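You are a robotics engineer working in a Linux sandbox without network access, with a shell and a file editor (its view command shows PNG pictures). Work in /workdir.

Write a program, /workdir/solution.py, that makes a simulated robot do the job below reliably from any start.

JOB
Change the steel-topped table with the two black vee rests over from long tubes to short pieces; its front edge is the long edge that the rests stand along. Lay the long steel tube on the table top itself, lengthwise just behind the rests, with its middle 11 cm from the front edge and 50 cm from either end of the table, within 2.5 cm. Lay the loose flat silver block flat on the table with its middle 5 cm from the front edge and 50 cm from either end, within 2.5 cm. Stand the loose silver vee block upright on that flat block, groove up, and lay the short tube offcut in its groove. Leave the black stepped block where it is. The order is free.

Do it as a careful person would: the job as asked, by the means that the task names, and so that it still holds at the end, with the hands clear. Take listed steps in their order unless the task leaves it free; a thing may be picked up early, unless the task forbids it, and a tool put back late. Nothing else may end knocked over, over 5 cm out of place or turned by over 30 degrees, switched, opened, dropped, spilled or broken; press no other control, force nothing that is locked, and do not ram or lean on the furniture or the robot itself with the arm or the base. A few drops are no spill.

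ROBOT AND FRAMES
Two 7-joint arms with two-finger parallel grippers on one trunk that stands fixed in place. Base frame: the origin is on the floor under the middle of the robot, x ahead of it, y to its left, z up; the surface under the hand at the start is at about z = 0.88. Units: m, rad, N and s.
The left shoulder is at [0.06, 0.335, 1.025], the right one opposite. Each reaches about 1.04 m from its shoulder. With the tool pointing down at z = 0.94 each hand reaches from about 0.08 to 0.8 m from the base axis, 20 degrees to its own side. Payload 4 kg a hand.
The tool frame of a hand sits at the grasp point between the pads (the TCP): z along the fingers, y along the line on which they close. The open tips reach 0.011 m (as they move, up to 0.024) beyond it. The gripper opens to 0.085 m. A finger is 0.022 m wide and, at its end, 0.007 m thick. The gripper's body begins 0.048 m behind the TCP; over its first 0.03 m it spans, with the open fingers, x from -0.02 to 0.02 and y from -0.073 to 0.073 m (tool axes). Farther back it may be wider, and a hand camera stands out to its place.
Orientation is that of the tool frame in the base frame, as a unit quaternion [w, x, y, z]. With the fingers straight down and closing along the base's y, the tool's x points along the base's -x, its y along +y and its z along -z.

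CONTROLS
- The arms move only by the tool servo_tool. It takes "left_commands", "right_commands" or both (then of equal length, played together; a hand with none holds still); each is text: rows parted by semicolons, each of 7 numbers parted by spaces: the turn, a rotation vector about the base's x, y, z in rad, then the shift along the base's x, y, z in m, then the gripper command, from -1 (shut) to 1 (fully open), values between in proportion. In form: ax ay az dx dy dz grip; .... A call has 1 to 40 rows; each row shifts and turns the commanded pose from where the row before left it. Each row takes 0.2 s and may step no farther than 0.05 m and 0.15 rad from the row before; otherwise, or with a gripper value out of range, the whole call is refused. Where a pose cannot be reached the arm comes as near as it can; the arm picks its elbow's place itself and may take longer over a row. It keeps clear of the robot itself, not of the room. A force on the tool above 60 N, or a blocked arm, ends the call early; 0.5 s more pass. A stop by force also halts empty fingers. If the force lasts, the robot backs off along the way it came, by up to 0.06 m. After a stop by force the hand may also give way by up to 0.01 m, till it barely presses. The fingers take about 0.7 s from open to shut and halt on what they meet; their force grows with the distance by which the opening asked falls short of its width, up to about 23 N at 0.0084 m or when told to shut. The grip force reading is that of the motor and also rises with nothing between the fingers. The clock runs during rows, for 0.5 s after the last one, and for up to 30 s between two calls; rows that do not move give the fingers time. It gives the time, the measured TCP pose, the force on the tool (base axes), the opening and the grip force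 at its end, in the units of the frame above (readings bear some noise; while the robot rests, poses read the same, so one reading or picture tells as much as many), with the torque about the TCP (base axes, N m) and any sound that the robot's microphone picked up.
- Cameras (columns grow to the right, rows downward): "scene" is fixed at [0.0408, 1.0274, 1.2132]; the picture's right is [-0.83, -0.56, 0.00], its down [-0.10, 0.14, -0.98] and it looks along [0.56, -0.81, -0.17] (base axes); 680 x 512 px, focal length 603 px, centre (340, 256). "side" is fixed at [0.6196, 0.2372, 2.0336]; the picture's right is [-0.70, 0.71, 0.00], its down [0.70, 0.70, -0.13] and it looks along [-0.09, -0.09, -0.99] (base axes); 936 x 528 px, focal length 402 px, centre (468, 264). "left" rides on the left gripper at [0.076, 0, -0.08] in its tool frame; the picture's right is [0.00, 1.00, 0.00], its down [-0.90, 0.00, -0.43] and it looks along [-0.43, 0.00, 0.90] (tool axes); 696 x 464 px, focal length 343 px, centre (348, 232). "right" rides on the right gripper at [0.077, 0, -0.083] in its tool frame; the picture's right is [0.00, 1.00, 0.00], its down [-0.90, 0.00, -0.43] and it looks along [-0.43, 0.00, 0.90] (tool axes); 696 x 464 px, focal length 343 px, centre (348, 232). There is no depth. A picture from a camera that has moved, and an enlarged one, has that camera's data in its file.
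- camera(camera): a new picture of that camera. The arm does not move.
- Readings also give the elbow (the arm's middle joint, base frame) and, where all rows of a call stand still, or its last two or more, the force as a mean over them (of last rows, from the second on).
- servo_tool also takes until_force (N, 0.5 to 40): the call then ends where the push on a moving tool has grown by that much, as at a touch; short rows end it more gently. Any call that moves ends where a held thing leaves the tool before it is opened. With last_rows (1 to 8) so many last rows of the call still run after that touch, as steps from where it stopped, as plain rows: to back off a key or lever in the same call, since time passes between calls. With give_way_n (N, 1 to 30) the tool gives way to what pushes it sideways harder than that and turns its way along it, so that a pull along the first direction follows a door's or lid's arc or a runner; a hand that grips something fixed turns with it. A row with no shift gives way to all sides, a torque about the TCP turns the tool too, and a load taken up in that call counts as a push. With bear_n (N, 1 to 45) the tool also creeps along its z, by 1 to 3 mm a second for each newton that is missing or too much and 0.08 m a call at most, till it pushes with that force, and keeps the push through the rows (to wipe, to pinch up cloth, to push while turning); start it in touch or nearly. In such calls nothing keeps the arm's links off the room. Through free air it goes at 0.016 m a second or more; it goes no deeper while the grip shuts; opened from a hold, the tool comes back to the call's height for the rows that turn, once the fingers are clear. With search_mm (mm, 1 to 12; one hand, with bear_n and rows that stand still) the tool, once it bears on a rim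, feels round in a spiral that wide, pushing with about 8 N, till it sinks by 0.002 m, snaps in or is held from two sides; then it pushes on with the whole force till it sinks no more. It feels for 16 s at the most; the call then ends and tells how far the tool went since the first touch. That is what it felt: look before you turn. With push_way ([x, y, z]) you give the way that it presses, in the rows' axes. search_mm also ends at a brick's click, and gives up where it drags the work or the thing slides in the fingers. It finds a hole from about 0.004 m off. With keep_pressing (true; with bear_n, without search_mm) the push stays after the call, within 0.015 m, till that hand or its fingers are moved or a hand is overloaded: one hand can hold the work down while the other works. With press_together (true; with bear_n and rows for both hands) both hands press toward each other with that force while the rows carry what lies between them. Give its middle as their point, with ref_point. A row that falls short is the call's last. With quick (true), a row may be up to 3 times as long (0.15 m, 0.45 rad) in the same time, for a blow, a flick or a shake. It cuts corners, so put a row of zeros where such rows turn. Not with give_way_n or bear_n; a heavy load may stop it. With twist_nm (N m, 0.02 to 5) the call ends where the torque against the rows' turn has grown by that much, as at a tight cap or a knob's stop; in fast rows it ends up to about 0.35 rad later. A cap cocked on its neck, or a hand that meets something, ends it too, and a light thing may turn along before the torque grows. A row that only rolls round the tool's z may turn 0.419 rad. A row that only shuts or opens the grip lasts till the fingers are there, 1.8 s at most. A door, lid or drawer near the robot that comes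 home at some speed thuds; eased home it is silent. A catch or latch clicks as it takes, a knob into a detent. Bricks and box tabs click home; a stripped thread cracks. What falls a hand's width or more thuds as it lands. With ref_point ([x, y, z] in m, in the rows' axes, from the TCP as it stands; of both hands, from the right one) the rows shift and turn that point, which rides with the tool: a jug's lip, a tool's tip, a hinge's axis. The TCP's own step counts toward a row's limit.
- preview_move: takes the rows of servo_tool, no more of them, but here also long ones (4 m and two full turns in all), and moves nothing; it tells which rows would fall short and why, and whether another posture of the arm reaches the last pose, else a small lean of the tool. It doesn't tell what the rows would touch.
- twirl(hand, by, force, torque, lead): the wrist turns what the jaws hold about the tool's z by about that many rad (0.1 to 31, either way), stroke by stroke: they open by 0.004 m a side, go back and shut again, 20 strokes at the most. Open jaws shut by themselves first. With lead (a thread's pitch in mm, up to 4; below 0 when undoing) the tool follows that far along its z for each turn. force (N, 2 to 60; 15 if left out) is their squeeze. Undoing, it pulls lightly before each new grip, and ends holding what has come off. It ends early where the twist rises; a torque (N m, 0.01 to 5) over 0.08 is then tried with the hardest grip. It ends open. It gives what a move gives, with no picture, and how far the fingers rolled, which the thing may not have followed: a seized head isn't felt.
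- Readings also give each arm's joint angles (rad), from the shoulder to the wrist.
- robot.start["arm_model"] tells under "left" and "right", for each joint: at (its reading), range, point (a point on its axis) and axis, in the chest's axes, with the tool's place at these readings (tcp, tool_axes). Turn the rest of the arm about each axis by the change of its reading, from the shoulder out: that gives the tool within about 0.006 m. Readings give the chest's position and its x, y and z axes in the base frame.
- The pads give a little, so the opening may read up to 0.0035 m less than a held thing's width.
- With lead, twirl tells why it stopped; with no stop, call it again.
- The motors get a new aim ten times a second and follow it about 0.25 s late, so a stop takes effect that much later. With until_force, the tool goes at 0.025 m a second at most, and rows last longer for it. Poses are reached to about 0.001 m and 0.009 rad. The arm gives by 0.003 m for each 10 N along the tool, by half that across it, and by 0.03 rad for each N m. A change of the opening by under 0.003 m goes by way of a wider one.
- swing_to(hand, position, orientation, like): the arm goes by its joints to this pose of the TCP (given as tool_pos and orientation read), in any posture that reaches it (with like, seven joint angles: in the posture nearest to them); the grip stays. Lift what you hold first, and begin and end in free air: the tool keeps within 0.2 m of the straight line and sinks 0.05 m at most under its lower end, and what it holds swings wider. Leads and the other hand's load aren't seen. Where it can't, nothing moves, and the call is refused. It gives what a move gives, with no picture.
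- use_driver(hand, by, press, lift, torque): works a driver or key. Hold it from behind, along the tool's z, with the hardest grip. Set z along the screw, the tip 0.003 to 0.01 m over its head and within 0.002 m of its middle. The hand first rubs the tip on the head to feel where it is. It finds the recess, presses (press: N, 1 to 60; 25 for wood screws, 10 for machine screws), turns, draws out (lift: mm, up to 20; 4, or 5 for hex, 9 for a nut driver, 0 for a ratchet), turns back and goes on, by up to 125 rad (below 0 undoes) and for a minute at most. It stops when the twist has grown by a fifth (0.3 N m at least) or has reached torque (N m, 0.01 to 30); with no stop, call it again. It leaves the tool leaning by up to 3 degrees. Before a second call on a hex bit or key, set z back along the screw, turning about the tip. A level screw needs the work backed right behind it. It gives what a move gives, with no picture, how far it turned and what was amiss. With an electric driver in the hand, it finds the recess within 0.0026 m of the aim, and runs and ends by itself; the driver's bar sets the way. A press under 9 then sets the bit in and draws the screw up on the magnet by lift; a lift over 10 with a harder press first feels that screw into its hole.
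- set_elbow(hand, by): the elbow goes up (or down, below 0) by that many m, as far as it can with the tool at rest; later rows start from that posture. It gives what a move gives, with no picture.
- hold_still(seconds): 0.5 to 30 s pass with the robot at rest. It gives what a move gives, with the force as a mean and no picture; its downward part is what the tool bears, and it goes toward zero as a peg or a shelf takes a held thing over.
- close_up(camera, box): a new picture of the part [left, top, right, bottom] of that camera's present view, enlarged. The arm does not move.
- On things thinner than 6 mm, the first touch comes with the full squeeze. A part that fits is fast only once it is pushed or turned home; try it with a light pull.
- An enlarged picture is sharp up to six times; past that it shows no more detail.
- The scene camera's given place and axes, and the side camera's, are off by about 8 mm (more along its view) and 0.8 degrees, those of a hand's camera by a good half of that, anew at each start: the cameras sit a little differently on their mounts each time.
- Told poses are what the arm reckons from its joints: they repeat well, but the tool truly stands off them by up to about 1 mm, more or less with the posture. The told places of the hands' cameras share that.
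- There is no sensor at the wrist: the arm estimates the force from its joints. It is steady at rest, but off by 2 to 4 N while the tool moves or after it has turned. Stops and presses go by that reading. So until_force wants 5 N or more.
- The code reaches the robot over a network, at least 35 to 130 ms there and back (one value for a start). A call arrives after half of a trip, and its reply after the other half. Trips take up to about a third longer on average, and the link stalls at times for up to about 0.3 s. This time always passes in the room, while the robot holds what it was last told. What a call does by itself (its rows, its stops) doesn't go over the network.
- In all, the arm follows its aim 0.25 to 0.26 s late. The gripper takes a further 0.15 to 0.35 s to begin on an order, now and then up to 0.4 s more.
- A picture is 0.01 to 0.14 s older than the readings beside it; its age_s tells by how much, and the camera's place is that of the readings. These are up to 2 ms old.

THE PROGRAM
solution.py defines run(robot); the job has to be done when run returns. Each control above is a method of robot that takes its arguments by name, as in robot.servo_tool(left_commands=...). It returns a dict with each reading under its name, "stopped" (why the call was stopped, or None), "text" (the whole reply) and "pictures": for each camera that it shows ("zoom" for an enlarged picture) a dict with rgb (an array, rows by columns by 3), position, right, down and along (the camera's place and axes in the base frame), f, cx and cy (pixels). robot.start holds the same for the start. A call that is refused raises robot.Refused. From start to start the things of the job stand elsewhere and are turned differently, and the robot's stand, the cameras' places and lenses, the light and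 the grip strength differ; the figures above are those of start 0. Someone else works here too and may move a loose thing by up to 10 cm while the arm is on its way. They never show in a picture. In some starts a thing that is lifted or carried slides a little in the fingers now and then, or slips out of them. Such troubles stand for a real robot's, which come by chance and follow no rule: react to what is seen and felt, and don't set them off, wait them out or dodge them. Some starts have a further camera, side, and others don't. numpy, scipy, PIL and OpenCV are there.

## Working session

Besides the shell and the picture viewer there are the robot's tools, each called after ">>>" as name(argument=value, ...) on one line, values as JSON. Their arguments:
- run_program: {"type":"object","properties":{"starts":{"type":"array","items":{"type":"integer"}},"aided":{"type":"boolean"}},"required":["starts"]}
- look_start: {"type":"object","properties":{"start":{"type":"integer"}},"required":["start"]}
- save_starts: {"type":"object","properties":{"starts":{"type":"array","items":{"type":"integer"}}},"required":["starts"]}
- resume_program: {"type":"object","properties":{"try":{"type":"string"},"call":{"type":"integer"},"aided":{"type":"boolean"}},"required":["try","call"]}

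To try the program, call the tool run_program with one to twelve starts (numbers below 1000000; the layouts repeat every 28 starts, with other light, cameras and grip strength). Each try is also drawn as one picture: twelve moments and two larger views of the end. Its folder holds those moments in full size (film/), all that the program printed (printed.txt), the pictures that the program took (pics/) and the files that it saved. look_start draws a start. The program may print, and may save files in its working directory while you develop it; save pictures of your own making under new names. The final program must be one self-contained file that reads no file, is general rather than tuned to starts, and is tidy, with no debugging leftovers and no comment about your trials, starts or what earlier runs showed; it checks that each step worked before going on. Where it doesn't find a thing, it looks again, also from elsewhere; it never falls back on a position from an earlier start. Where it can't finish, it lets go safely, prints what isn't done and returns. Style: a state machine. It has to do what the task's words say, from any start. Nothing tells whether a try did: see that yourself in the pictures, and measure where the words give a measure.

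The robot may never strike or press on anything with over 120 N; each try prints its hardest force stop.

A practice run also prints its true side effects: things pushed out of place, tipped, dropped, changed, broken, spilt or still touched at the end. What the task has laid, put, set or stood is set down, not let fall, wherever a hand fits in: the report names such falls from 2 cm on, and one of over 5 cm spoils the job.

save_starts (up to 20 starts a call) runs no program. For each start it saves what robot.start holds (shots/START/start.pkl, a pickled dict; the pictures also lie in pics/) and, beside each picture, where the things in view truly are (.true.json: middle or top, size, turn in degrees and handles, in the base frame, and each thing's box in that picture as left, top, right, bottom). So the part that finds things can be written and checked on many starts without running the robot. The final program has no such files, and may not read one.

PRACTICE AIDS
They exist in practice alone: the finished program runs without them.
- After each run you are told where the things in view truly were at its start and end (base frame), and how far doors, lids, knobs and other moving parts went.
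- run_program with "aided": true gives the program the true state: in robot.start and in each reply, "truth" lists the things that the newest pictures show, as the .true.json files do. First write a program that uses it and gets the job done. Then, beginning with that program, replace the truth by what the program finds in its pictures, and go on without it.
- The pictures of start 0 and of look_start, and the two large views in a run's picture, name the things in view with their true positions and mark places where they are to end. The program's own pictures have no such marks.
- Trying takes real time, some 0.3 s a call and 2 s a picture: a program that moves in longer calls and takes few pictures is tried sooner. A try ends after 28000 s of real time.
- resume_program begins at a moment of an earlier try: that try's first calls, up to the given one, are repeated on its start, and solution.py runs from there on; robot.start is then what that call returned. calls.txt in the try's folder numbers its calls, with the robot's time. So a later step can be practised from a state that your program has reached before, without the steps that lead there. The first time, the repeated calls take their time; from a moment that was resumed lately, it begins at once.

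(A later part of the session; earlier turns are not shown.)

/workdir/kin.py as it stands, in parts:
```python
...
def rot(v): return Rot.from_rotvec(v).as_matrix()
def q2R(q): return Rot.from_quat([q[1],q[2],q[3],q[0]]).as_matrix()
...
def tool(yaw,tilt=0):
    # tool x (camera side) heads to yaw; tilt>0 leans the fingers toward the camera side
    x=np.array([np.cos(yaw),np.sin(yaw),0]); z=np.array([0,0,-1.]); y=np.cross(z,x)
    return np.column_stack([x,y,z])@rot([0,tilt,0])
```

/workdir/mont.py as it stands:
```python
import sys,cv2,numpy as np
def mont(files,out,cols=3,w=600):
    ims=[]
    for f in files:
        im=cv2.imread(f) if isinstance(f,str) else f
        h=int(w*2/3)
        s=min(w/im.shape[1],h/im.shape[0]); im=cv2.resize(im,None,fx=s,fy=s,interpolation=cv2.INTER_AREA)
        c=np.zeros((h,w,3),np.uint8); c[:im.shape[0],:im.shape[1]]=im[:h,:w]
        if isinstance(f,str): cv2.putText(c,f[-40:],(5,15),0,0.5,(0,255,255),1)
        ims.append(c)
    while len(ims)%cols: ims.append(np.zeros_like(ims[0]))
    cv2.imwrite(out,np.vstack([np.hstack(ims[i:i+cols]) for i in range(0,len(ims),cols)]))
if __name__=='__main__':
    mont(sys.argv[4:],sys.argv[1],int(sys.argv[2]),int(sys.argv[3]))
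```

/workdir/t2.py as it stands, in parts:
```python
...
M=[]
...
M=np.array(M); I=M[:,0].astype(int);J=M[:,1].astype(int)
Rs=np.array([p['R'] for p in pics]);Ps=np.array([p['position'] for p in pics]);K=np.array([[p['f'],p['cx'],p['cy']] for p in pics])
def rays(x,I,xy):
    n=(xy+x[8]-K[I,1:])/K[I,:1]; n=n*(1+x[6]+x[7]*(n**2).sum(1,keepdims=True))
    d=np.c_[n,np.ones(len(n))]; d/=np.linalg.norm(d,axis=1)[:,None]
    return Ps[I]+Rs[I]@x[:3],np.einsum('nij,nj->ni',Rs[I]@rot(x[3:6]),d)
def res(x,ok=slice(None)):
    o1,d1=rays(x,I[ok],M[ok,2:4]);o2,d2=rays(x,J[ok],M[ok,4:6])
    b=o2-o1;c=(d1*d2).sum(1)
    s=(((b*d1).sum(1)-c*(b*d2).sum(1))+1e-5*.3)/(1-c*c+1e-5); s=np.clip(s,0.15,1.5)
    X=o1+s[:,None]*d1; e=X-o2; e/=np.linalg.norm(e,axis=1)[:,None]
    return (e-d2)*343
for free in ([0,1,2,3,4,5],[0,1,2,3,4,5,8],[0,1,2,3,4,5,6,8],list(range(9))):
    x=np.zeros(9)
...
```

```bash
cd /workdir; cat >> t2.py <<'E'
print('--- per view')
R0=Rs.copy();P0=Ps.copy();n=len(pics)
y=np.r_[x,np.zeros(6*n)]
def setv(y):
    global Rs,Ps
    v=y[9:].reshape(n,6); Ps=P0+v[:,:3]; Rs=rot(v[:,3:])@R0
for th in (5,2,1):
    setv(y); ok=np.linalg.norm(res(y[:9]),axis=1)<th
    def f(y):
        setv(y); return np.r_[res(y[:9],ok).ravel(),(y[9:].reshape(n,6)/[.001,.001,.001,.002,.002,.002]).ravel()*0.3]
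    def g(y):
        r=f(y); m=len(r)-6*n; r[:m]=np.sign(r[:m])*np.sqrt(np.log1p((r[:m]/.3)**2))*.3; return r
    r=least_squares(g,y,x_scale='jac',max_nfev=30);y=r.x;setv(y);x=y[:9]
    print(ok.sum(),(x[:3]*1000).round(2),np.degrees(x[3:6]).round(3),x[6:].round(4),np.median(np.linalg.norm(res(x,ok),axis=1)))
print((y[9:].reshape(n,6)*1000).round(1))
for p,R,P in zip(pics,Rs,Ps): p['P']=P+R@x[:3];p['R']=R@rot(x[3:6])
pickle.dump(pics,open('pics0.pkl','wb'))
o1,d1=rays(x,I[ok],M[ok,2:4]);o2,d2=rays(x,J[ok],M[ok,4:6]);b=o2-o1;c=(d1*d2).sum(1)
s=((b*d1).sum(1)-c*(b*d2).sum(1))/(1-c*c);X=(o1+s[:,None]*d1)[c<0.97]
h,e=np.histogram(X[:,2],np.arange(0.86,0.91,0.001));print(dict(zip(e.round(3).tolist(),h.tolist())))
E
python3 t2.py | sed -n '/---/,$p'
```

```text
--- per view
3316 [ -3.94  -2.6  -15.95] [ 0.054  0.069 -0.017] [-0.0096 -0.001   0.2491] 0.6124245420133763
2971 [ -4.49  -3.07 -18.25] [ 0.033  0.088 -0.023] [-1.460e-02 -6.000e-04  6.687e-01] 0.5045824266723676
2344 [ -5.72  -4.33 -22.23] [-0.027  0.118  0.041] [-0.0246 -0.0028  1.7622] 0.3311750995395484
[[-1.1  1.2  0.2 -5.  -4.4  1.6]
 [-0.6  0.1 -0.1 -1.8 -3.9  1. ]
 [-0.   0.5 -0.3 -0.7 -3.6  1.4]
 [-0.3  0.3 -0.  -1.5 -1.3 -1.7]
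 [-0.7  1.6  0.4 -5.4 -0.3 -1.3]
 [-0.4 -0.8 -0.3  3.3 -0.9 -1.6]
 [-0.3 -1.5 -0.1  8.2  0.2 -1.8]
 [-0.1  0.3 -0.1 -0.7 -1.3 -0.3]
 [ 0.7 -1.2 -0.   4.3  4.9 -0.3]
 [ 0.1 -0.6 -0.5  1.9  1.  -1. ]
 [ 0.4  1.1 -0.8 -5.3  2.8 -0.8]
 [ 1.  -0.8 -0.8  2.   2.4 -0.4]
 [ 0.7 -0.8 -0.8 -0.1  3.6  0.8]
 [ 0.1 -0.2  0.6  3.1  2.6 -0.9]
 [-0.3 -0.4 -0.2 -0.8 -0.6  1. ]
 [-0.6 -0.9 -0.3 -1.2  0.4 -0.3]
 [ 0.8  0.6 -0.8 -0.1  1.6  0.8]
 [ 0.4  0.4  1.  -1.5 -2.6  2.6]
 [ 0.3  0.3  1.6  1.2 -1.8 -0.3]
 [-0.1  0.9  1.3 -2.6  0.3  3.6]]
{0.86: 0, 0.861: 0, 0.862: 0, 0.863: 0, 0.864: 0, 0.865: 0, 0.866: 0, 0.867: 2, 0.868: 2, 0.869: 2, 0.87: 0, 0.871: 0, 0.872: 0, 0.873: 0, 0.874: 0, 0.875: 5, 0.876: 19, 0.877: 54, 0.878: 85, 0.879: 20, 0.88: 8, 0.881: 3, 0.882: 8, 0.883: 4, 0.884: 4, 0.885: 6, 0.886: 8, 0.887: 17, 0.888: 6, 0.889: 5, 0.89: 4, 0.891: 2, 0.892: 2, 0.893: 0, 0.894: 0, 0.895: 5, 0.896: 2, 0.897: 2, 0.898: 5, 0.899: 5, 0.9: 8, 0.901: 1, 0.902: 4, 0.903: 0, 0.904: 1, 0.905: 0, 0.906: 1, 0.907: 0, 0.908: 1, 0.909: 0}
```

```bash
cd /workdir; cat > t3.py <<'E'
from kin import *
import pickle,cv2,time,itertools
L=pickle.load(open('runs/003_start0/log.pkl','rb'))
pics=[list(r['pictures'].values())[0] for r,s in L]
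# straightness of table front edge in picture 0
g=pics[0]['rgb'][...,0].astype(float)
ys=[]
for x in range(5,690,30):
    c=g[220:245,x-4:x+5].mean(1); d=-np.diff(c); i=d.argmax(); w=np.clip(d[i-2:i+3],0,None); ys.append(220.5+i+(w*np.arange(-2,3)).sum()/w.sum())
xs=np.arange(5,690,30);print(np.round(ys-np.polyval(np.polyfit(xs,ys,1),xs),2),ys[0])
g=pics[13]['rgb'][...,0].astype(float)
xs=[];Y=np.arange(5,290,15)
for y in Y:
    c=g[y-3:y+4,280:300].mean(0); d=np.diff(c); i=d.argmax(); w=np.clip(d[i-2:i+3],0,None); xs.append(280.5+i+(w*np.arange(-2,3)).sum()/w.sum())
print(np.round(xs-np.polyval(np.polyfit(Y,xs,1),Y),2))
sift=cv2.SIFT_create(1500,contrastThreshold=0.02,enable_precise_upscale=True)
def ft(p):
    k,d=sift.detectAndCompute(cv2.cvtColor(p['rgb'],cv2.COLOR_RGB2GRAY),None); return np.array([a.pt for a in k]),d
for i,j in [(0,1),(3,4),(5,6),(7,8),(5,7),(7,9),(5,9),(6,8),(8,10),(6,10)]:
    a,b=ft(pics[i]),ft(pics[j]);m=np.array([(x.queryIdx,x.trainIdx) for x,y in cv2.BFMatcher().knnMatch(a[1],b[1],2) if x.distance<.7*y.distance])
    A=a[0][m[:,0]];B=b[0][m[:,1]];p,q=pics[i],pics[j]
    Rp,Rq=[np.column_stack([p['right'],p['down'],p['along']]) for p in(p,q)]
    d=np.c_[(B+.5-[q['cx'],q['cy']])/q['f'],np.ones(len(B))]@Rq.T@Rp; e=d[:,:2]/d[:,2:]*p['f']+[p['cx'],p['cy']]-.5-A
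    print(i,j,len(m),np.median(e,0).round(2),np.median(abs(e-np.median(e,0)),0).round(2),p['age_s'],q['age_s'],(p['position']-q['position']).round(4),Rot.from_matrix(Rp.T@Rq).as_rotvec().round(4))
E
python3 t3.py; cat runs/003_start0/calls.txt | head -12 | cut -c1-150
```

```text
[ 0.63  0.5   0.32 -0.14 -0.02 -0.05 -0.12 -0.41 -0.49 -0.7  -0.78 -0.72
 -0.68 -0.62 -0.36 -0.78 -0.29  8.96 -0.61 -0.88 -0.95 -0.96 -0.85] 232.16552399608227
[-0.28  0.32  0.36  0.1  -0.   -0.19 -0.28 -0.28 -0.15 -0.03  0.02  0.07
  0.05  0.11  0.21  0.26  0.04 -0.01 -0.3 ]
0 1 480 [-0.04  0.14] [0.18 0.2 ] 0.131 0.115 [0. 0. 0.] [ 0.0003 -0.0005  0.    ]
3 4 88 [ 0.21 -0.04] [0.42 0.25] 0.105 0.122 [0. 0. 0.] [-0.  0. -0.]
5 6 107 [-0.03  0.03] [0.41 0.26] 0.13 0.113 [0. 0. 0.] [-0. -0. -0.]
7 8 92 [-0.23 -0.1 ] [0.34 0.29] 0.109 0.103 [0.     0.0001 0.    ] [-0.     -0.0002  0.0004]
5 7 144 [  1.96 -11.86] [0.62 2.07] 0.13 0.109 [-0.0008 -0.0015 -0.0003] [ 0.0056  0.292  -1.5349]
7 9 131 [  0.81 -11.26] [0.69 2.12] 0.109 0.099 [0.     0.0006 0.0001] [ 0.0037  0.2814 -1.5499]
5 9 138 [ -8.76 -14.27] [2.11 2.  ] 0.13 0.099 [-0.0008 -0.0009 -0.0002] [-0.0039  0.5752 -3.0844]
6 8 123 [  4.   -24.35] [0.34 1.76] 0.113 0.103 [-0.0008 -0.0014 -0.0003] [ 0.0055  0.2918 -1.5344]
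8 10 123 [  3.14 -20.78] [0.98 1.3 ] 0.103 0.116 [-0.0001  0.0005  0.    ] [ 0.0038  0.282  -1.5502]
6 10 134 [-16.78 -26.73] [1.51 2.42] 0.113 0.116 [-0.0009 -0.0009 -0.0003] [-0.0033  0.5754 -3.0843]
1 4.2 s servo_tool
2 6.6 s servo_tool
3 8.9 s servo_tool
4 9.0 s camera
5 9.0 s close_up
6 9.1 s preview_move
7 9.1 s preview_move
8 10.9 s servo_tool
9 10.9 s camera
10 13.2 s servo_tool
11 13.2 s camera
12 13.3 s close_up
```

```bash
cd /workdir; python3 - <<'E'
s=open('t2.py').read().split("print('--- per view')")[0].replace("for free in ([0,1,2,3,4,5],[0,1,2,3,4,5,8],[0,1,2,3,4,5,6,8],list(range(9))):","for free in ([0,1,2,3,4,5,8],):")
s+='''
for p,R,P in zip(pics,Rs,Ps): p['P']=P+R@x[:3];p['R']=R@rot(x[3:6])
pickle.dump(pics,open('pics0.pkl','wb'))
o1,d1=rays(x,I[ok],M[ok,2:4]);o2,d2=rays(x,J[ok],M[ok,4:6]);b=o2-o1;c=(d1*d2).sum(1)
s=((b*d1).sum(1)-c*(b*d2).sum(1))/(1-c*c);X=(o1+s[:,None]*d1)[c<0.97]
h,e=np.histogram(X[:,2],np.arange(0.87,0.91,0.001));print(dict(zip(e.round(3).tolist(),h.tolist())))
'''
exec(s)
E
cat > t4.py <<'E'
import pickle,cv2,numpy as np
pics=pickle.load(open('pics0.pkl','rb'))
U=np.array([-1,-1,0])/2**.5; V=np.array([1,-1,0])/2**.5; O=np.array([0.608,0.170,0.88])-0.06*V
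def rect(p,z,u0,u1,v0,v1,s):
    u,v=np.meshgrid(np.arange(u0,u1,s),np.arange(v1,v0,-s))
    X=O+u[...,None]*U+v[...,None]*V+[0,0,z]; c=(X-p['P'])@p['R']
    m=(c[...,:2]/np.maximum(c[...,2:],1e-3)*p['f']+[p['cx']-.5,p['cy']-.5]).astype('f4')
    im=cv2.remap(p['rgb'][...,::-1].copy(),m,None,cv2.INTER_CUBIC)
    for a in np.arange(-.5,.51,.05):
        x=int(round((a-u0)/s)); cv2.putText(im,f'{a:.2f}',(x-15,im.shape[0]-4),0,.4,(0,255,0),1)
        for b in np.arange(0,.31,.05): cv2.drawMarker(im,(x,int(round((v1-b)/s))),(0,0,255),0,7)
    return im
if __name__=='__main__':
    rows=[rect(pics[i],0,a,a+.6-1e-6,-.02,.26,.00065) for i,a in[(14,-.52),(0,-.3),(2,-.08),(3,-.08)]]
    cv2.imwrite('v/a.png',np.vstack([np.hstack(rows[:2]),np.hstack(rows[2:])]))
E
python3 t4.py
```

```text
1.606053113937378
2665 8379 [ -3.65  -2.67 -13.69] [ 0.109 -0.029 -0.11 ] [0.     0.     0.3906] 0.6533630235948439 [ 0.05  0.07  0.21  0.19  0.16  0.16 44.38]
{0.87: 0, 0.871: 0, 0.872: 1, 0.873: 0, 0.874: 2, 0.875: 18, 0.876: 40, 0.877: 22, 0.878: 34, 0.879: 38, 0.88: 38, 0.881: 10, 0.882: 4, 0.883: 5, 0.884: 3, 0.885: 5, 0.886: 7, 0.887: 12, 0.888: 7, 0.889: 6, 0.89: 2, 0.891: 3, 0.892: 0, 0.893: 2, 0.894: 1, 0.895: 1, 0.896: 1, 0.897: 3, 0.898: 3, 0.899: 5, 0.9: 6, 0.901: 5, 0.902: 3, 0.903: 3, 0.904: 0, 0.905: 0, 0.906: 2, 0.907: 0, 0.908: 0, 0.909: 0}
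```

View /workdir/v/a.png

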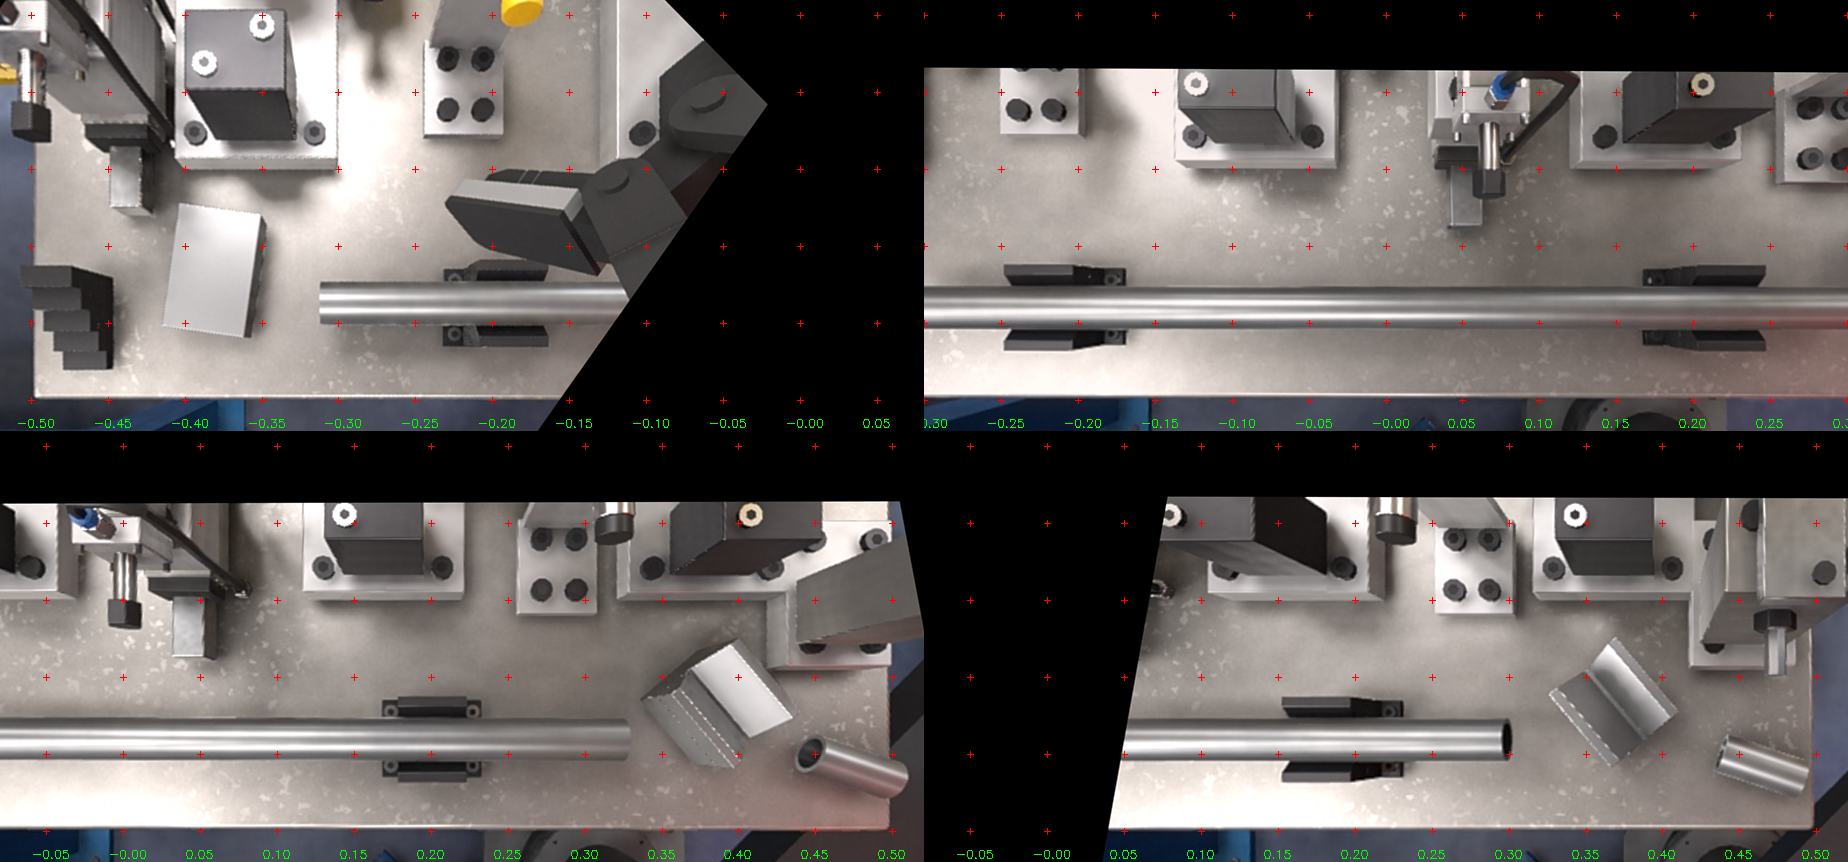

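```bash
cd /workdir; cat > head.py <<'E'
import pickle,time,os
class X:
  def __init__(s,robot):
    s.robot=robot;s.r=robot.start;s.log=[]
    s.T={t['name']:t for t in robot.start['truth']}
    s.U=np.array([-1,-1,0])/2**.5; s.V=np.array([1,-1,0])/2**.5
    s.O=np.array([.608,.1703 if s.T['long tube']['centre'][1]<.2 else .2405,.88])-0.06*s.V
  def w(s,u,v,z): return s.O+u*s.U+v*s.V+[0,0,z]
  def t(s,p): d=np.array(p)-s.O; return np.array([d@s.U,d@s.V,d[2]])
  def move(s,h,p=None,R=None,g=1,step=0.04,hold=0,**kw):
    r=s.r; p0=np.array(r[h+'_tool_pos']); R0=q2R(r[h+'_orientation'])
    p=p0 if p is None else p; R=R0 if R is None else R
    w=Rot.from_matrix(R@R0.T).as_rotvec(); d=p-p0
    n=int(max(1,np.ceil(np.linalg.norm(d)/step),np.ceil(np.linalg.norm(w)/0.14)))
    row=' '.join(f'{x:.6f}' for x in [*w/n,*d/n,g])
    s.r=r=s.robot.servo_tool(**{h+'_commands':';'.join([row]*n+[f'0 0 0 0 0 0 {g}']*hold)},**kw)
    print('move',r['t'],r['stopped'],s.t(r[h+'_tool_pos']).round(4),(np.array(r[h+'_tool_pos'])-p).round(4),r[h+'_wrist_force'],r[h+'_ft_torque'],r[h+'_grip_width'],r[h+'_finger_force'],{k:v for k,v in r.items() if not k.startswith(('left','right','chest','t','pictures','stopped'))})
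  def snap(s,h,box=None):
    r=s.robot.camera(camera=h) if box is None else s.robot.close_up(camera=h,box=box)
    s.log.append((r,s.r)); pickle.dump(s.log,open('log.pkl','wb')); return r
  def truth(s): print([(t['name'],s.t(t['centre']).round(4),t['yaw'],t['tilt'],t['foot_top_z']) for t in s.r['truth'] if 'centre' in t])
E
cat kin.py head.py > solution.py; cat >> solution.py <<'E'
def run(robot):
    x=X(robot);D=np.radians
    x.move('right',np.array([0.35,-0.35,1.25]),tool(np.pi))
    x.move('left',None,tool(D(-110)))
    def view(u,v,h,yaw,tilt):
        R=tool(D(yaw),D(tilt)); x.move('left',x.w(u,v,h)-R@[0.076,0,-0.08],R,hold=2); x.snap('left')
    view(0.05,-0.1,.25,-45,50)
    view(0.05,-0.12,.17,-45,70)
    view(-.3,-0.12,.2,-30,70)
    view(-.38,-0.02,.27,-10,55)
    view(0.0,0,.3,-45,30)
    view(.33,-0.05,.27,-70,45)
    view(.45,0.03,.33,-70,25)
    view(0.0,0.06,.3,0,15)
    R=tool(D(45))
    x.move('left',x.w(-.005,.06,.13),R,g=.1,hold=4); x.snap('left')
    x.move('left',x.w(-.005,.06,.055),R,g=.1,step=.015); x.snap('left')
    x.move('left',g=-1);x.snap('left');x.truth()
    x.move('left',x.w(-.005,.06,.09),R,g=-1,step=.01,hold=3);x.snap('left');x.truth()
    x.move('left',x.w(-.005,.11,.09),R,g=-1,step=.01,hold=3);x.snap('scene',[240,100,480,360]);x.truth()
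    x.move('left',x.w(-.005,.11,.02),R,g=-1,step=.003,until_force=8);x.snap('left');x.truth()
    x.move('left',g=-1,hold=3);x.truth()
    x.snap('side',[380,200,500,320])
    x.move('left',x.w(-.005,.11,.04),R,g=-1,step=.005);x.truth()
    x.move('left',x.w(-.005,.085,.04),R,g=-1,step=.003,until_force=8);x.truth()
    x.move('left',x.w(-.005,.099,.04),R,g=-1,step=.005);x.truth()
    x.move('left',x.w(-.005,.099,.02),R,g=-1,step=.003,until_force=8);x.truth()
    x.move('left',g=-1,hold=3);x.truth()
    x.move('left',g=-.1,hold=5);x.truth()
    x.move('left',x.w(-.005,.099,.15),R,g=-.1,step=.015);x.snap('left');x.truth()
    for g in (1,.2,-1):
        x.move('left',x.w(-.05,.04,.04),tool(D(-45)),g=g,hold=3)
        x.move('left',x.w(-.05,.04,.0),tool(D(-45)),g=g,step=.002,until_force=6)
        x.move('left',g=g,hold=3)
    x.move('left',x.w(-.05,.04,.15),tool(D(-45)))
    view(-0.02,0.06,.2,30,60);x.snap('left',[260,100,500,260])
    for g in (1,.3,-.4):
        x.move('left',np.array([.4,.5,1.1]),tool(D(-55.5)),g=g,hold=4);x.snap('scene',[160,40,520,300]);x.snap('left')
    x.move('left',np.array([.4,.5,1.1]),tool(D(-145.5)),g=1,hold=4);x.snap('scene',[160,40,520,300])
E
```

```text
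(no output)
```

>>> run_program(starts=[0], aided=true)

```text
start 0: the program ran to its end; ended at 93 s after 64 calls; force stops 0; side effects: none; picture: runs/004_start0/film.png
truly, at the start (base frame, m): long tube middle [0.608, 0.17, 0.919], turned -135.0 degrees; transfer table top [0.615, 0.163, 0.88], turned -135.0 degrees; setup block middle [0.889, 0.421, 0.892], turned -53.0 degrees; vee block middle [0.36, -0.108, 0.902], turned -5.0 degrees; tube offcut middle [0.269, -0.145, 0.892], turned 27.0 degrees
truly, at the end (base frame, m): long tube middle [0.635, 0.144, 0.892], turned -135.0 degrees; transfer table top [0.615, 0.163, 0.88], turned -135.0 degrees; setup block middle [0.889, 0.421, 0.892], turned -53.0 degrees; vee block middle [0.36, -0.108, 0.902], turned -5.0 degrees; tube offcut middle [0.269, -0.145, 0.892], turned 27.0 degrees
-0.0005,  0.0977,  0.012 ]), -135.0, 8, [0.878, 0.907]), ('setup block', array([-0.376 ,  0.0814,  0.012 ]), -53.0, 0, [0.88, 0.905]), ('vee block', array([0.3722, 0.0814, 0.022 ]), -5.0, 0, [0.88, 0.925]), ('tube offcut', array([0.4627, 0.0432, 0.012 ]), 27.0, 0, [0.88, 0.905])]
move 60.4 None [-0.0501  0.0391  0.0394] [-0.0005  0.0007 -0.0006] [-0.7, 1.6, 0.2] [-0.38, 0.01, 0.09] 0.0853 0.1 {}
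move 64.5 stopped in row 18 (left hand): the force on the tool changed by as much as was asked; the commanded pose now lies on the row's line, as far along as the tool got [-0.0499  0.0393  0.0106] [-0.0006  0.0004  0.0106] [-0.7, -1.7, 1.5] [0.28, -0.18, -0.02] 0.0853 0.0 {}
move 65.8 None [-0.0499  0.0394  0.0106] [0.0001 0.     0.    ] [-0.9, -1.2, 1.1] [0.19, -0.2, -0.02] 0.0853 0.5 {}
move 67.2 None [-0.0501  0.0401  0.0404] [0.0002 0.     0.0004] [0.6, -0.3, -1.7] [0.09, 0.04, -0.06] 0.0512 0.0 {}
move 70.3 stopped in row 13 (left hand): the force on the tool changed by as much as was asked; the commanded pose now lies on the row's line, as far along as the tool got [-0.0503  0.0395  0.0206] [-0.0001  0.0006  0.0206] [0.0, -1.1, 1.8] [0.04, 0.01, 0.0] 0.0512 0.2 {}
move 71.7 None [-0.0506  0.0395  0.0206] [0.0002 0.0002 0.    ] [-0.5, -0.8, 1.3] [0.05, -0.05, 0.01] 0.0512 0.0 {}
move 73.0 None [-0.0492  0.0406  0.04  ] [-0.0001 -0.001   0.    ] [-0.4, -0.9, 1.4] [0.14, -0.04, -0.08] 0.0 18.9 {}
move 75.9 stopped in row 12 (left hand): the force on the tool changed by as much as was asked; the commanded pose now lies on the row's line, as far along as the tool got [-0.0494  0.0405  0.0238] [-0.0001 -0.0008  0.0238] [0.6, 0.4, 0.7] [0.05, 0.22, 0.11] 0.0 19.0 {}
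move 77.2 None [-0.0496  0.0404  0.0239] [0.0001 0.0002 0.0001] [0.9, 1.3, 0.3] [-0.06, 0.2, 0.12] 0.0 18.9 {}
move 78.6 None [-0.0494  0.0403  0.1506] [-0.0002 -0.0007  0.0006] [0.3, 0.3, 0.3] [-0.07, 0.08, 0.0] 0.0853 0.1 {}
move 81.9 None [-0.0502  0.0685  0.0932] [ 0.0003 -0.0003 -0.001 ] [-0.4, 0.2, -0.4] [0.23, -0.01, 0.07] 0.0853 0.0 {}
move 86.4 None [-0.0861 -0.3205  0.2208] [-0.0002  0.0002  0.0008] [0.8, -0.7, -0.6] [0.07, 0.12, 0.01] 0.0853 0.0 {}
move 88.1 None [-0.086  -0.3206  0.2195] [-0.0003  0.0002 -0.0005] [0.5, -0.3, -0.7] [-0.01, 0.09, 0.07] 0.0552 0.0 {}
move 89.7 None [-0.0864 -0.3199  0.2207] [0.0005 0.     0.0007] [0.7, 0.0, -0.9] [-0.04, 0.17, 0.12] 0.0251 0.1 {}
move 93.0 None [-0.0846 -0.3189  0.2193] [-0.0001 -0.002  -0.0007] [1.8, -0.2, -1.6] [0.23, 0.2, 0.0] 0.0853 0.0 {}
```

```bash
cd /workdir; sed -n '11,38p' runs/004_start0/printed.txt | sed -e "s/, ('setup.*//" -e 's/(left hand).*tool got//' ; ls runs/004_start0/pics/*.png | xargs -n1 basename | tr '\n' ' '; python3 - <<'E'
import pickle
from mont import mont
L=pickle.load(open('runs/004_start0/log.pkl','rb'))
P=[list(r['pictures'].values())[0]['rgb'][...,::-1].copy() for r,s in L]
mont([P[i] for i in (1,2,9,11,13,17,18,22,24)],'v/a.png',3,600)
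E
```

```text
move 33.0 None [-0.0046  0.0592  0.1304] [-0.0008  0.0003  0.0004] [-4.0, -0.7, 2.7] [-0.38, -0.51, 0.09] 0.0471 0.1 {}
move 34.8 None [-0.0046  0.0606  0.0544] [ 0.0002 -0.0007 -0.0006] [-4.4, 0.0, 2.9] [-0.49, -0.59, 0.2] 0.0471 0.0 {}
move 36.2 None [-0.0045  0.0607  0.0545] [ 0.     -0.0001  0.0001] [-4.4, 0.6, 3.0] [-0.46, -0.46, 0.22] 0.0248 22.5 {}
[('long tube', array([0.0002, 0.0602, 0.039 ]), -135.0, 0, [0.906, 0.931])
move 38.2 None [-0.0057  0.0596  0.0896] [ 0.0002  0.0008 -0.0004] [-4.0, -0.3, -7.9] [-0.5, -0.5, 0.04] 0.0248 22.4 {}
[('long tube', array([-0.0005,  0.0595,  0.074 ]), -135.0, 1, [0.939, 0.968])
move 40.6 None [-0.0054  0.1098  0.0898] [ 0.0001  0.0004 -0.0002] [-5.2, 2.5, -8.7] [-0.42, -0.58, -0.13] 0.0248 22.5 {}
[('long tube', array([-0.0005,  0.109 ,  0.073 ]), -135.0, 3, [0.926, 0.98])
move 44.8 stopped in row 18  [-0.0057  0.1104  0.0462] [0.0008 0.0002 0.0262] [-0.7, -2.3, -6.4] [0.36, -0.2, 0.11] 0.0248 23.0 {}
[('long tube', array([-0.0005,  0.1104,  0.03  ]), -135.0, 3, [0.88, 0.94])
move 46.2 None [-0.005   0.1104  0.0464] [-0.0005 -0.0005  0.0002] [0.1, -0.8, -7.9] [0.08, -0.01, 0.09] 0.0248 23.0 {}
[('long tube', array([-0.0005,  0.1104,  0.03  ]), -135.0, 3, [0.88, 0.94])
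move 47.3 None [-0.0052  0.1107  0.046 ] [ 0.0006 -0.0004  0.006 ] [0.1, -3.4, 5.3] [0.04, -0.05, 0.09] 0.0248 22.9 {}
[('long tube', array([-0.0005,  0.1104,  0.03  ]), -135.0, 3, [0.88, 0.94])
move 48.4 stopped in row 3  [-0.0053  0.1076  0.0459] [ 0.0162 -0.0158  0.0059] [-2.2, 2.8, -7.9] [-0.11, 0.04, -0.14] 0.0248 22.9 {}
[('long tube', array([-0.0005,  0.1076,  0.03  ]), -135.0, 3, [0.88, 0.94])
move 49.6 None [-0.0049  0.099   0.0398] [-0.     -0.0001 -0.0002] [-1.4, 2.1, -7.2] [0.21, -0.09, -0.14] 0.0248 23.0 {}
[('long tube', array([-0.0005,  0.0991,  0.023 ]), -135.0, 2, [0.88, 0.927])
move 50.8 stopped in row 3  [-0.0052  0.0978  0.0363] [-0.0007  0.001   0.0163] [-3.5, 4.0, -9.3] [-0.02, 0.01, 0.02] 0.0248 22.8 {}
[('long tube', array([-0.0005,  0.0977,  0.02  ]), -135.0, 2, [0.883, 0.916])
move 52.1 None [-0.0052  0.0978  0.0364] [ 0.     -0.0001  0.0001] [-4.0, 3.5, -8.5] [0.03, -0.08, 0.06] 0.0248 22.8 {}
[('long tube', array([-0.0005,  0.0977,  0.02  ]), -135.0, 2, [0.884, 0.916])
move 54.7 None [-0.0051  0.0978  0.0362] [-0.0001  0.     -0.0002] [0.3, 0.4, -0.6] [-0.14, 0.06, 0.08] 0.0384 0.1 {}
[('long tube', array([-0.0005,  0.0977,  0.012 ]), -135.0, 8, [0.878, 0.907])
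move 56.9 None [-0.005   0.1015  0.1528] [ 0.0018 -0.0018  0.0028] [-0.8, -0.2, -0.7] [0.06, -0.06, -0.11] 0.0384 0.0 {}
[('long tube', array([-0.0005,  0.0977,  0.012 ]), -135.0, 8, [0.878, 0.907])
move 60.4 None [-0.0501  0.0391  0.0394] [-0.0005  0.0007 -0.0006] [-0.7, 1.6, 0.2] [-0.38, 0.01, 0.09] 0.0853 0.1 {}
move 64.5 stopped in row 18  [-0.0499  0.0393  0.0106] [-0.0006  0.0004  0.0106] [-0.7, -1.7, 1.5] [0.28, -0.18, -0.02] 0.0853 0.0 {}
000_left.png 000_right.png 000_scene.png 000_side.png 005_left.png 008_left.png 010_left.png 012_left.png 015_left.png 017_left.png 019_left.png 022_left.png 024_left.png 026_left.png 029_left.png 031_left.png 033_zoom.png 036_left.png 038_zoom.png 048_left.png 064_left.png 065_zoom.png 067_zoom.png 068_left.png 071_zoom.png 072_left.png 074_zoom.png 075_left.png 077_zoom.png 
```

View /workdir/v/a.png

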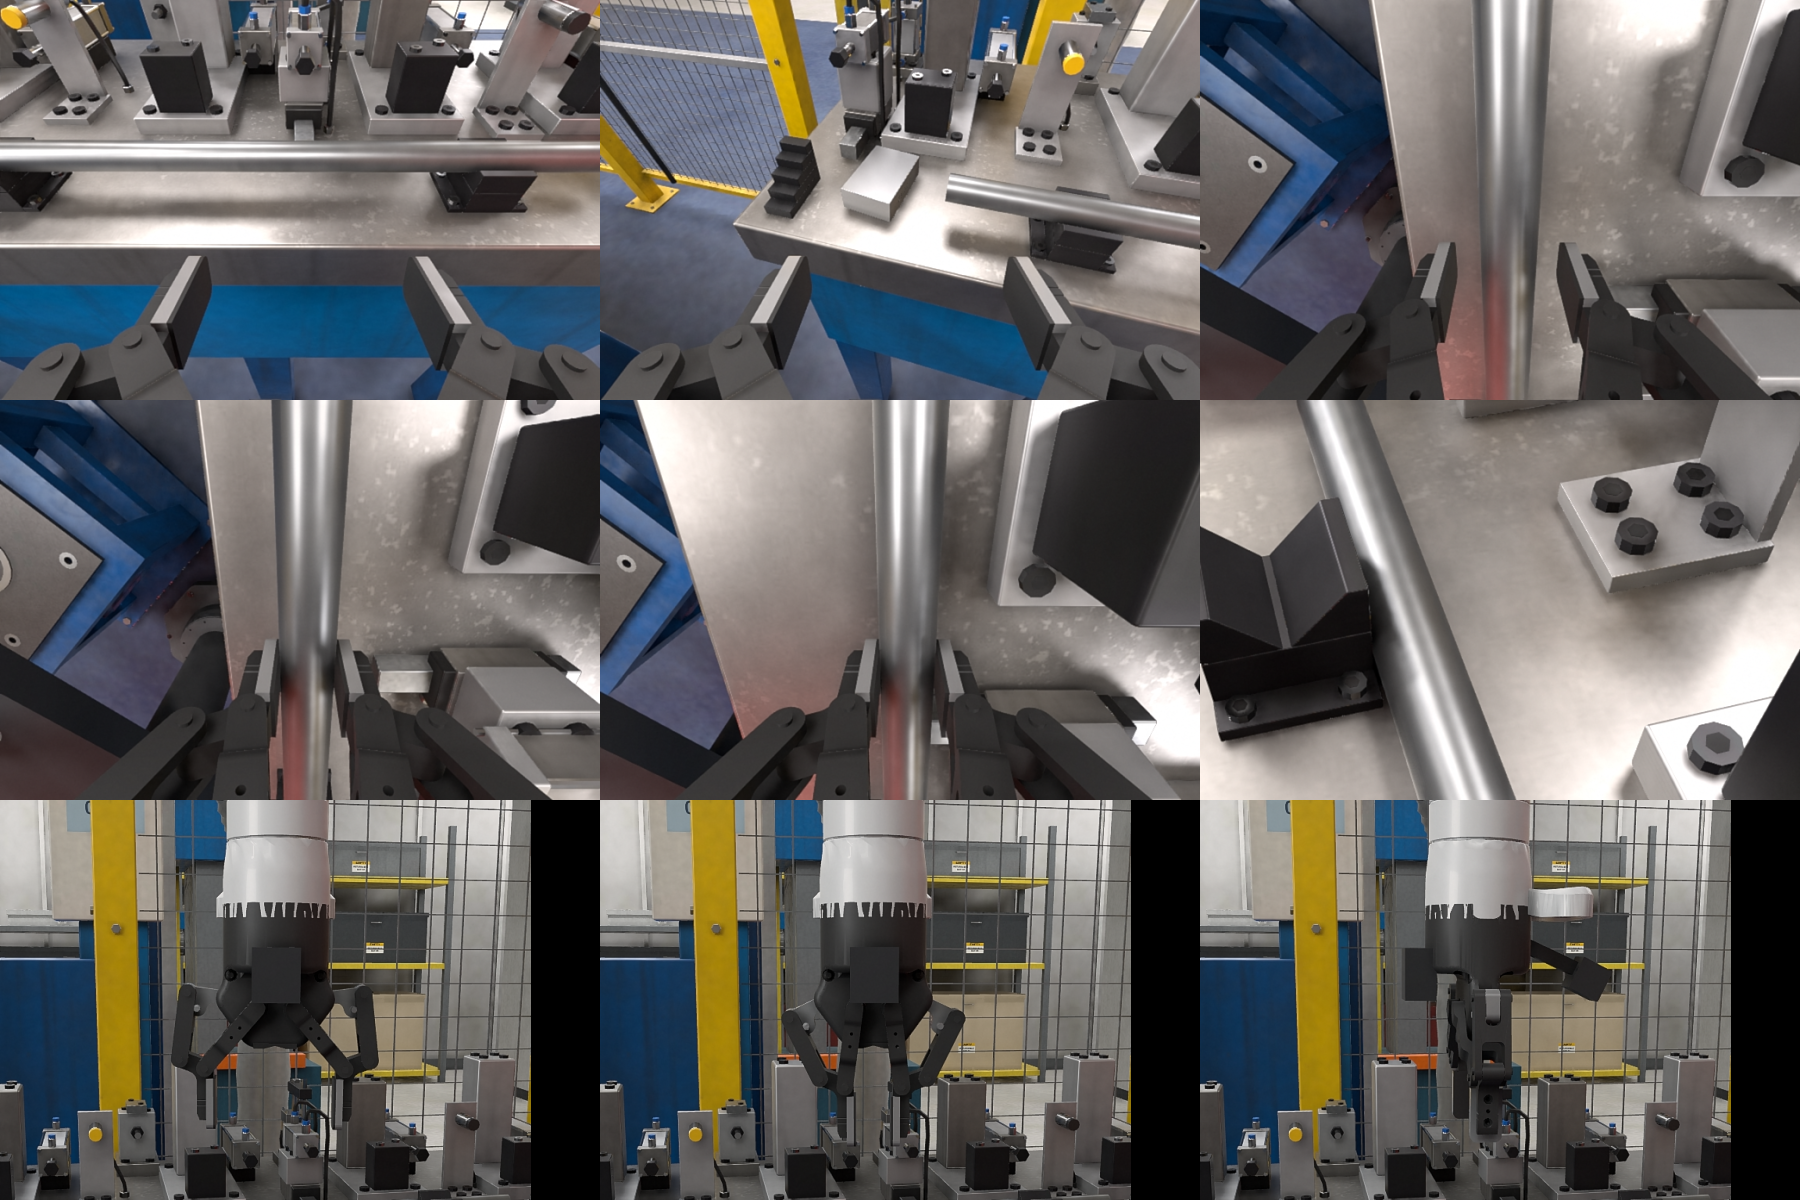

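```bash
cd /workdir; cat > t5.py <<'E'
from kin import *
import pickle,cv2,itertools
x=np.load('cal0.npy') ; x=np.r_[-.00365,-.00267,-.0137,np.radians([.109,-.029,-.11])]
L=pickle.load(open('runs/004_start0/log.pkl','rb'))+pickle.load(open('runs/003_start0/log.pkl','rb'))
U=np.array([-1,-1,0])/2**.5; V=np.array([1,-1,0])/2**.5; O=np.array([0.608,0.1703,0.88])-0.06*V
RT=np.column_stack([U,V,[0,0,1]])
def cam(i):
    p=list(L[i][0]['pictures'].values())[0]; R=np.column_stack([p['right'],p['down'],p['along']])
    return p,p['position']+R@x[:3],R@rot(x[3:6])
def draw(i,boxes,R0,p0,s=2):
    p,P,R=cam(i); im=cv2.resize(p['rgb'][...,::-1],None,fx=s,fy=s,interpolation=cv2.INTER_CUBIC)
    im=(255*(im/255.)**.7).astype('u1')
    for b in boxes:
        C=np.array(list(itertools.product(b[0:2],b[2:4],b[4:6])));c=(C@R0.T+p0-P)@R
        if c[:,2].min()<.02: continue
        q=((c[:,:2]/c[:,2:]*p['f']+[p['cx'],p['cy']])*s*16).astype(int)
        for a in range(8):
            for k in(1,2,4):
                if not a&k: cv2.line(im,q[a],q[a|k],(0,255,0),1,cv2.LINE_AA,4)
    return im
if __name__=='__main__':
    o=[]
    for i in (0,7):
        r=L[i][1]; h=r['left_grip_width']/2
        o.append(draw(i,[(-.011,.011,h,h+.007,.011-.0375,.011)],q2R(r['left_orientation']),np.array(r['left_tool_pos']),3)[840:,330:1800])
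    cv2.imwrite('v/a.png',np.vstack(o))
E
python3 t5.py
```

```text
(no output)
```

View /workdir/v/a.png

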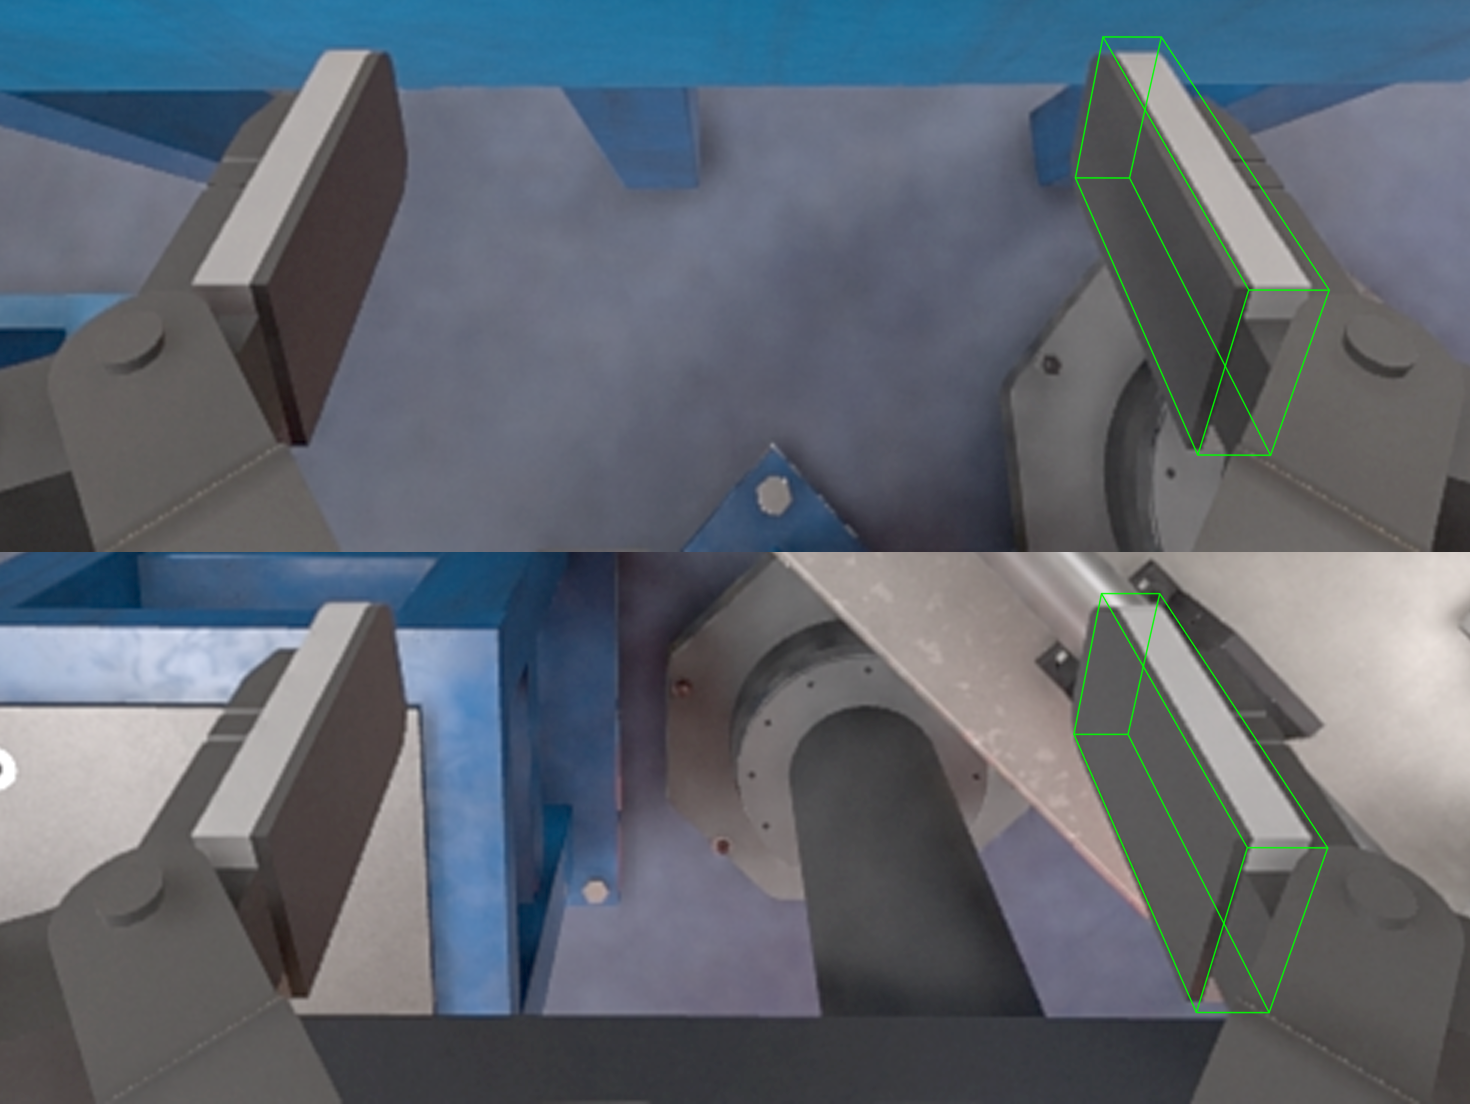

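```bash
cd /workdir; cat > t6.py <<'E'
from t5 import *
import sys
B=[(-.5,.5,0,.45,-.04,0)]
for u in(-.2,.2): B+=[(u-.02,u+.02,.035,.085,0,.042),(u-.032,u+.032,.035,.085,0,.004)]
for u in(-.354,-.084,.171,.371): B+=[(u-.051,u+.051,.149,.3,0,.016),(u-.024,u+.024,.16,.2,.016,.075)]
B+=[(-.242,-.193,.168,.23,0,.01),(.255,.303,.139,.2,0,.01),(.418,.487,.104,.19,0,.014),(.432,.472,.125,.165,.014,.14),(.447,.457,.09,.125,.1,.11),(.04,.06,.111,.2,0,.015),(-.44,-.42,.12,.2,0,.015),(-.472,-.447,.02,.08,0,.06),(.03,.07,.15,.25,.06,.105),(.04,.06,.11,.15,.075,.095),(-.44,-.42,.12,.15,.075,.095),(.27,.288,.14,.2,.11,.128),(-.227,-.209,.17,.22,.11,.128)]
o=[draw(i,B,RT,O,2)[a:a+480,b:b+900] for i,a,b in[(0,0,400),(1,0,400),(2,0,300),(3,60,200),(5,0,300),(6,0,200)]]
cv2.imwrite('v/a.png',np.vstack([np.hstack(o[i:i+2]) for i in(0,2,4)]))
E
python3 t6.py
```

```text
(no output)
```

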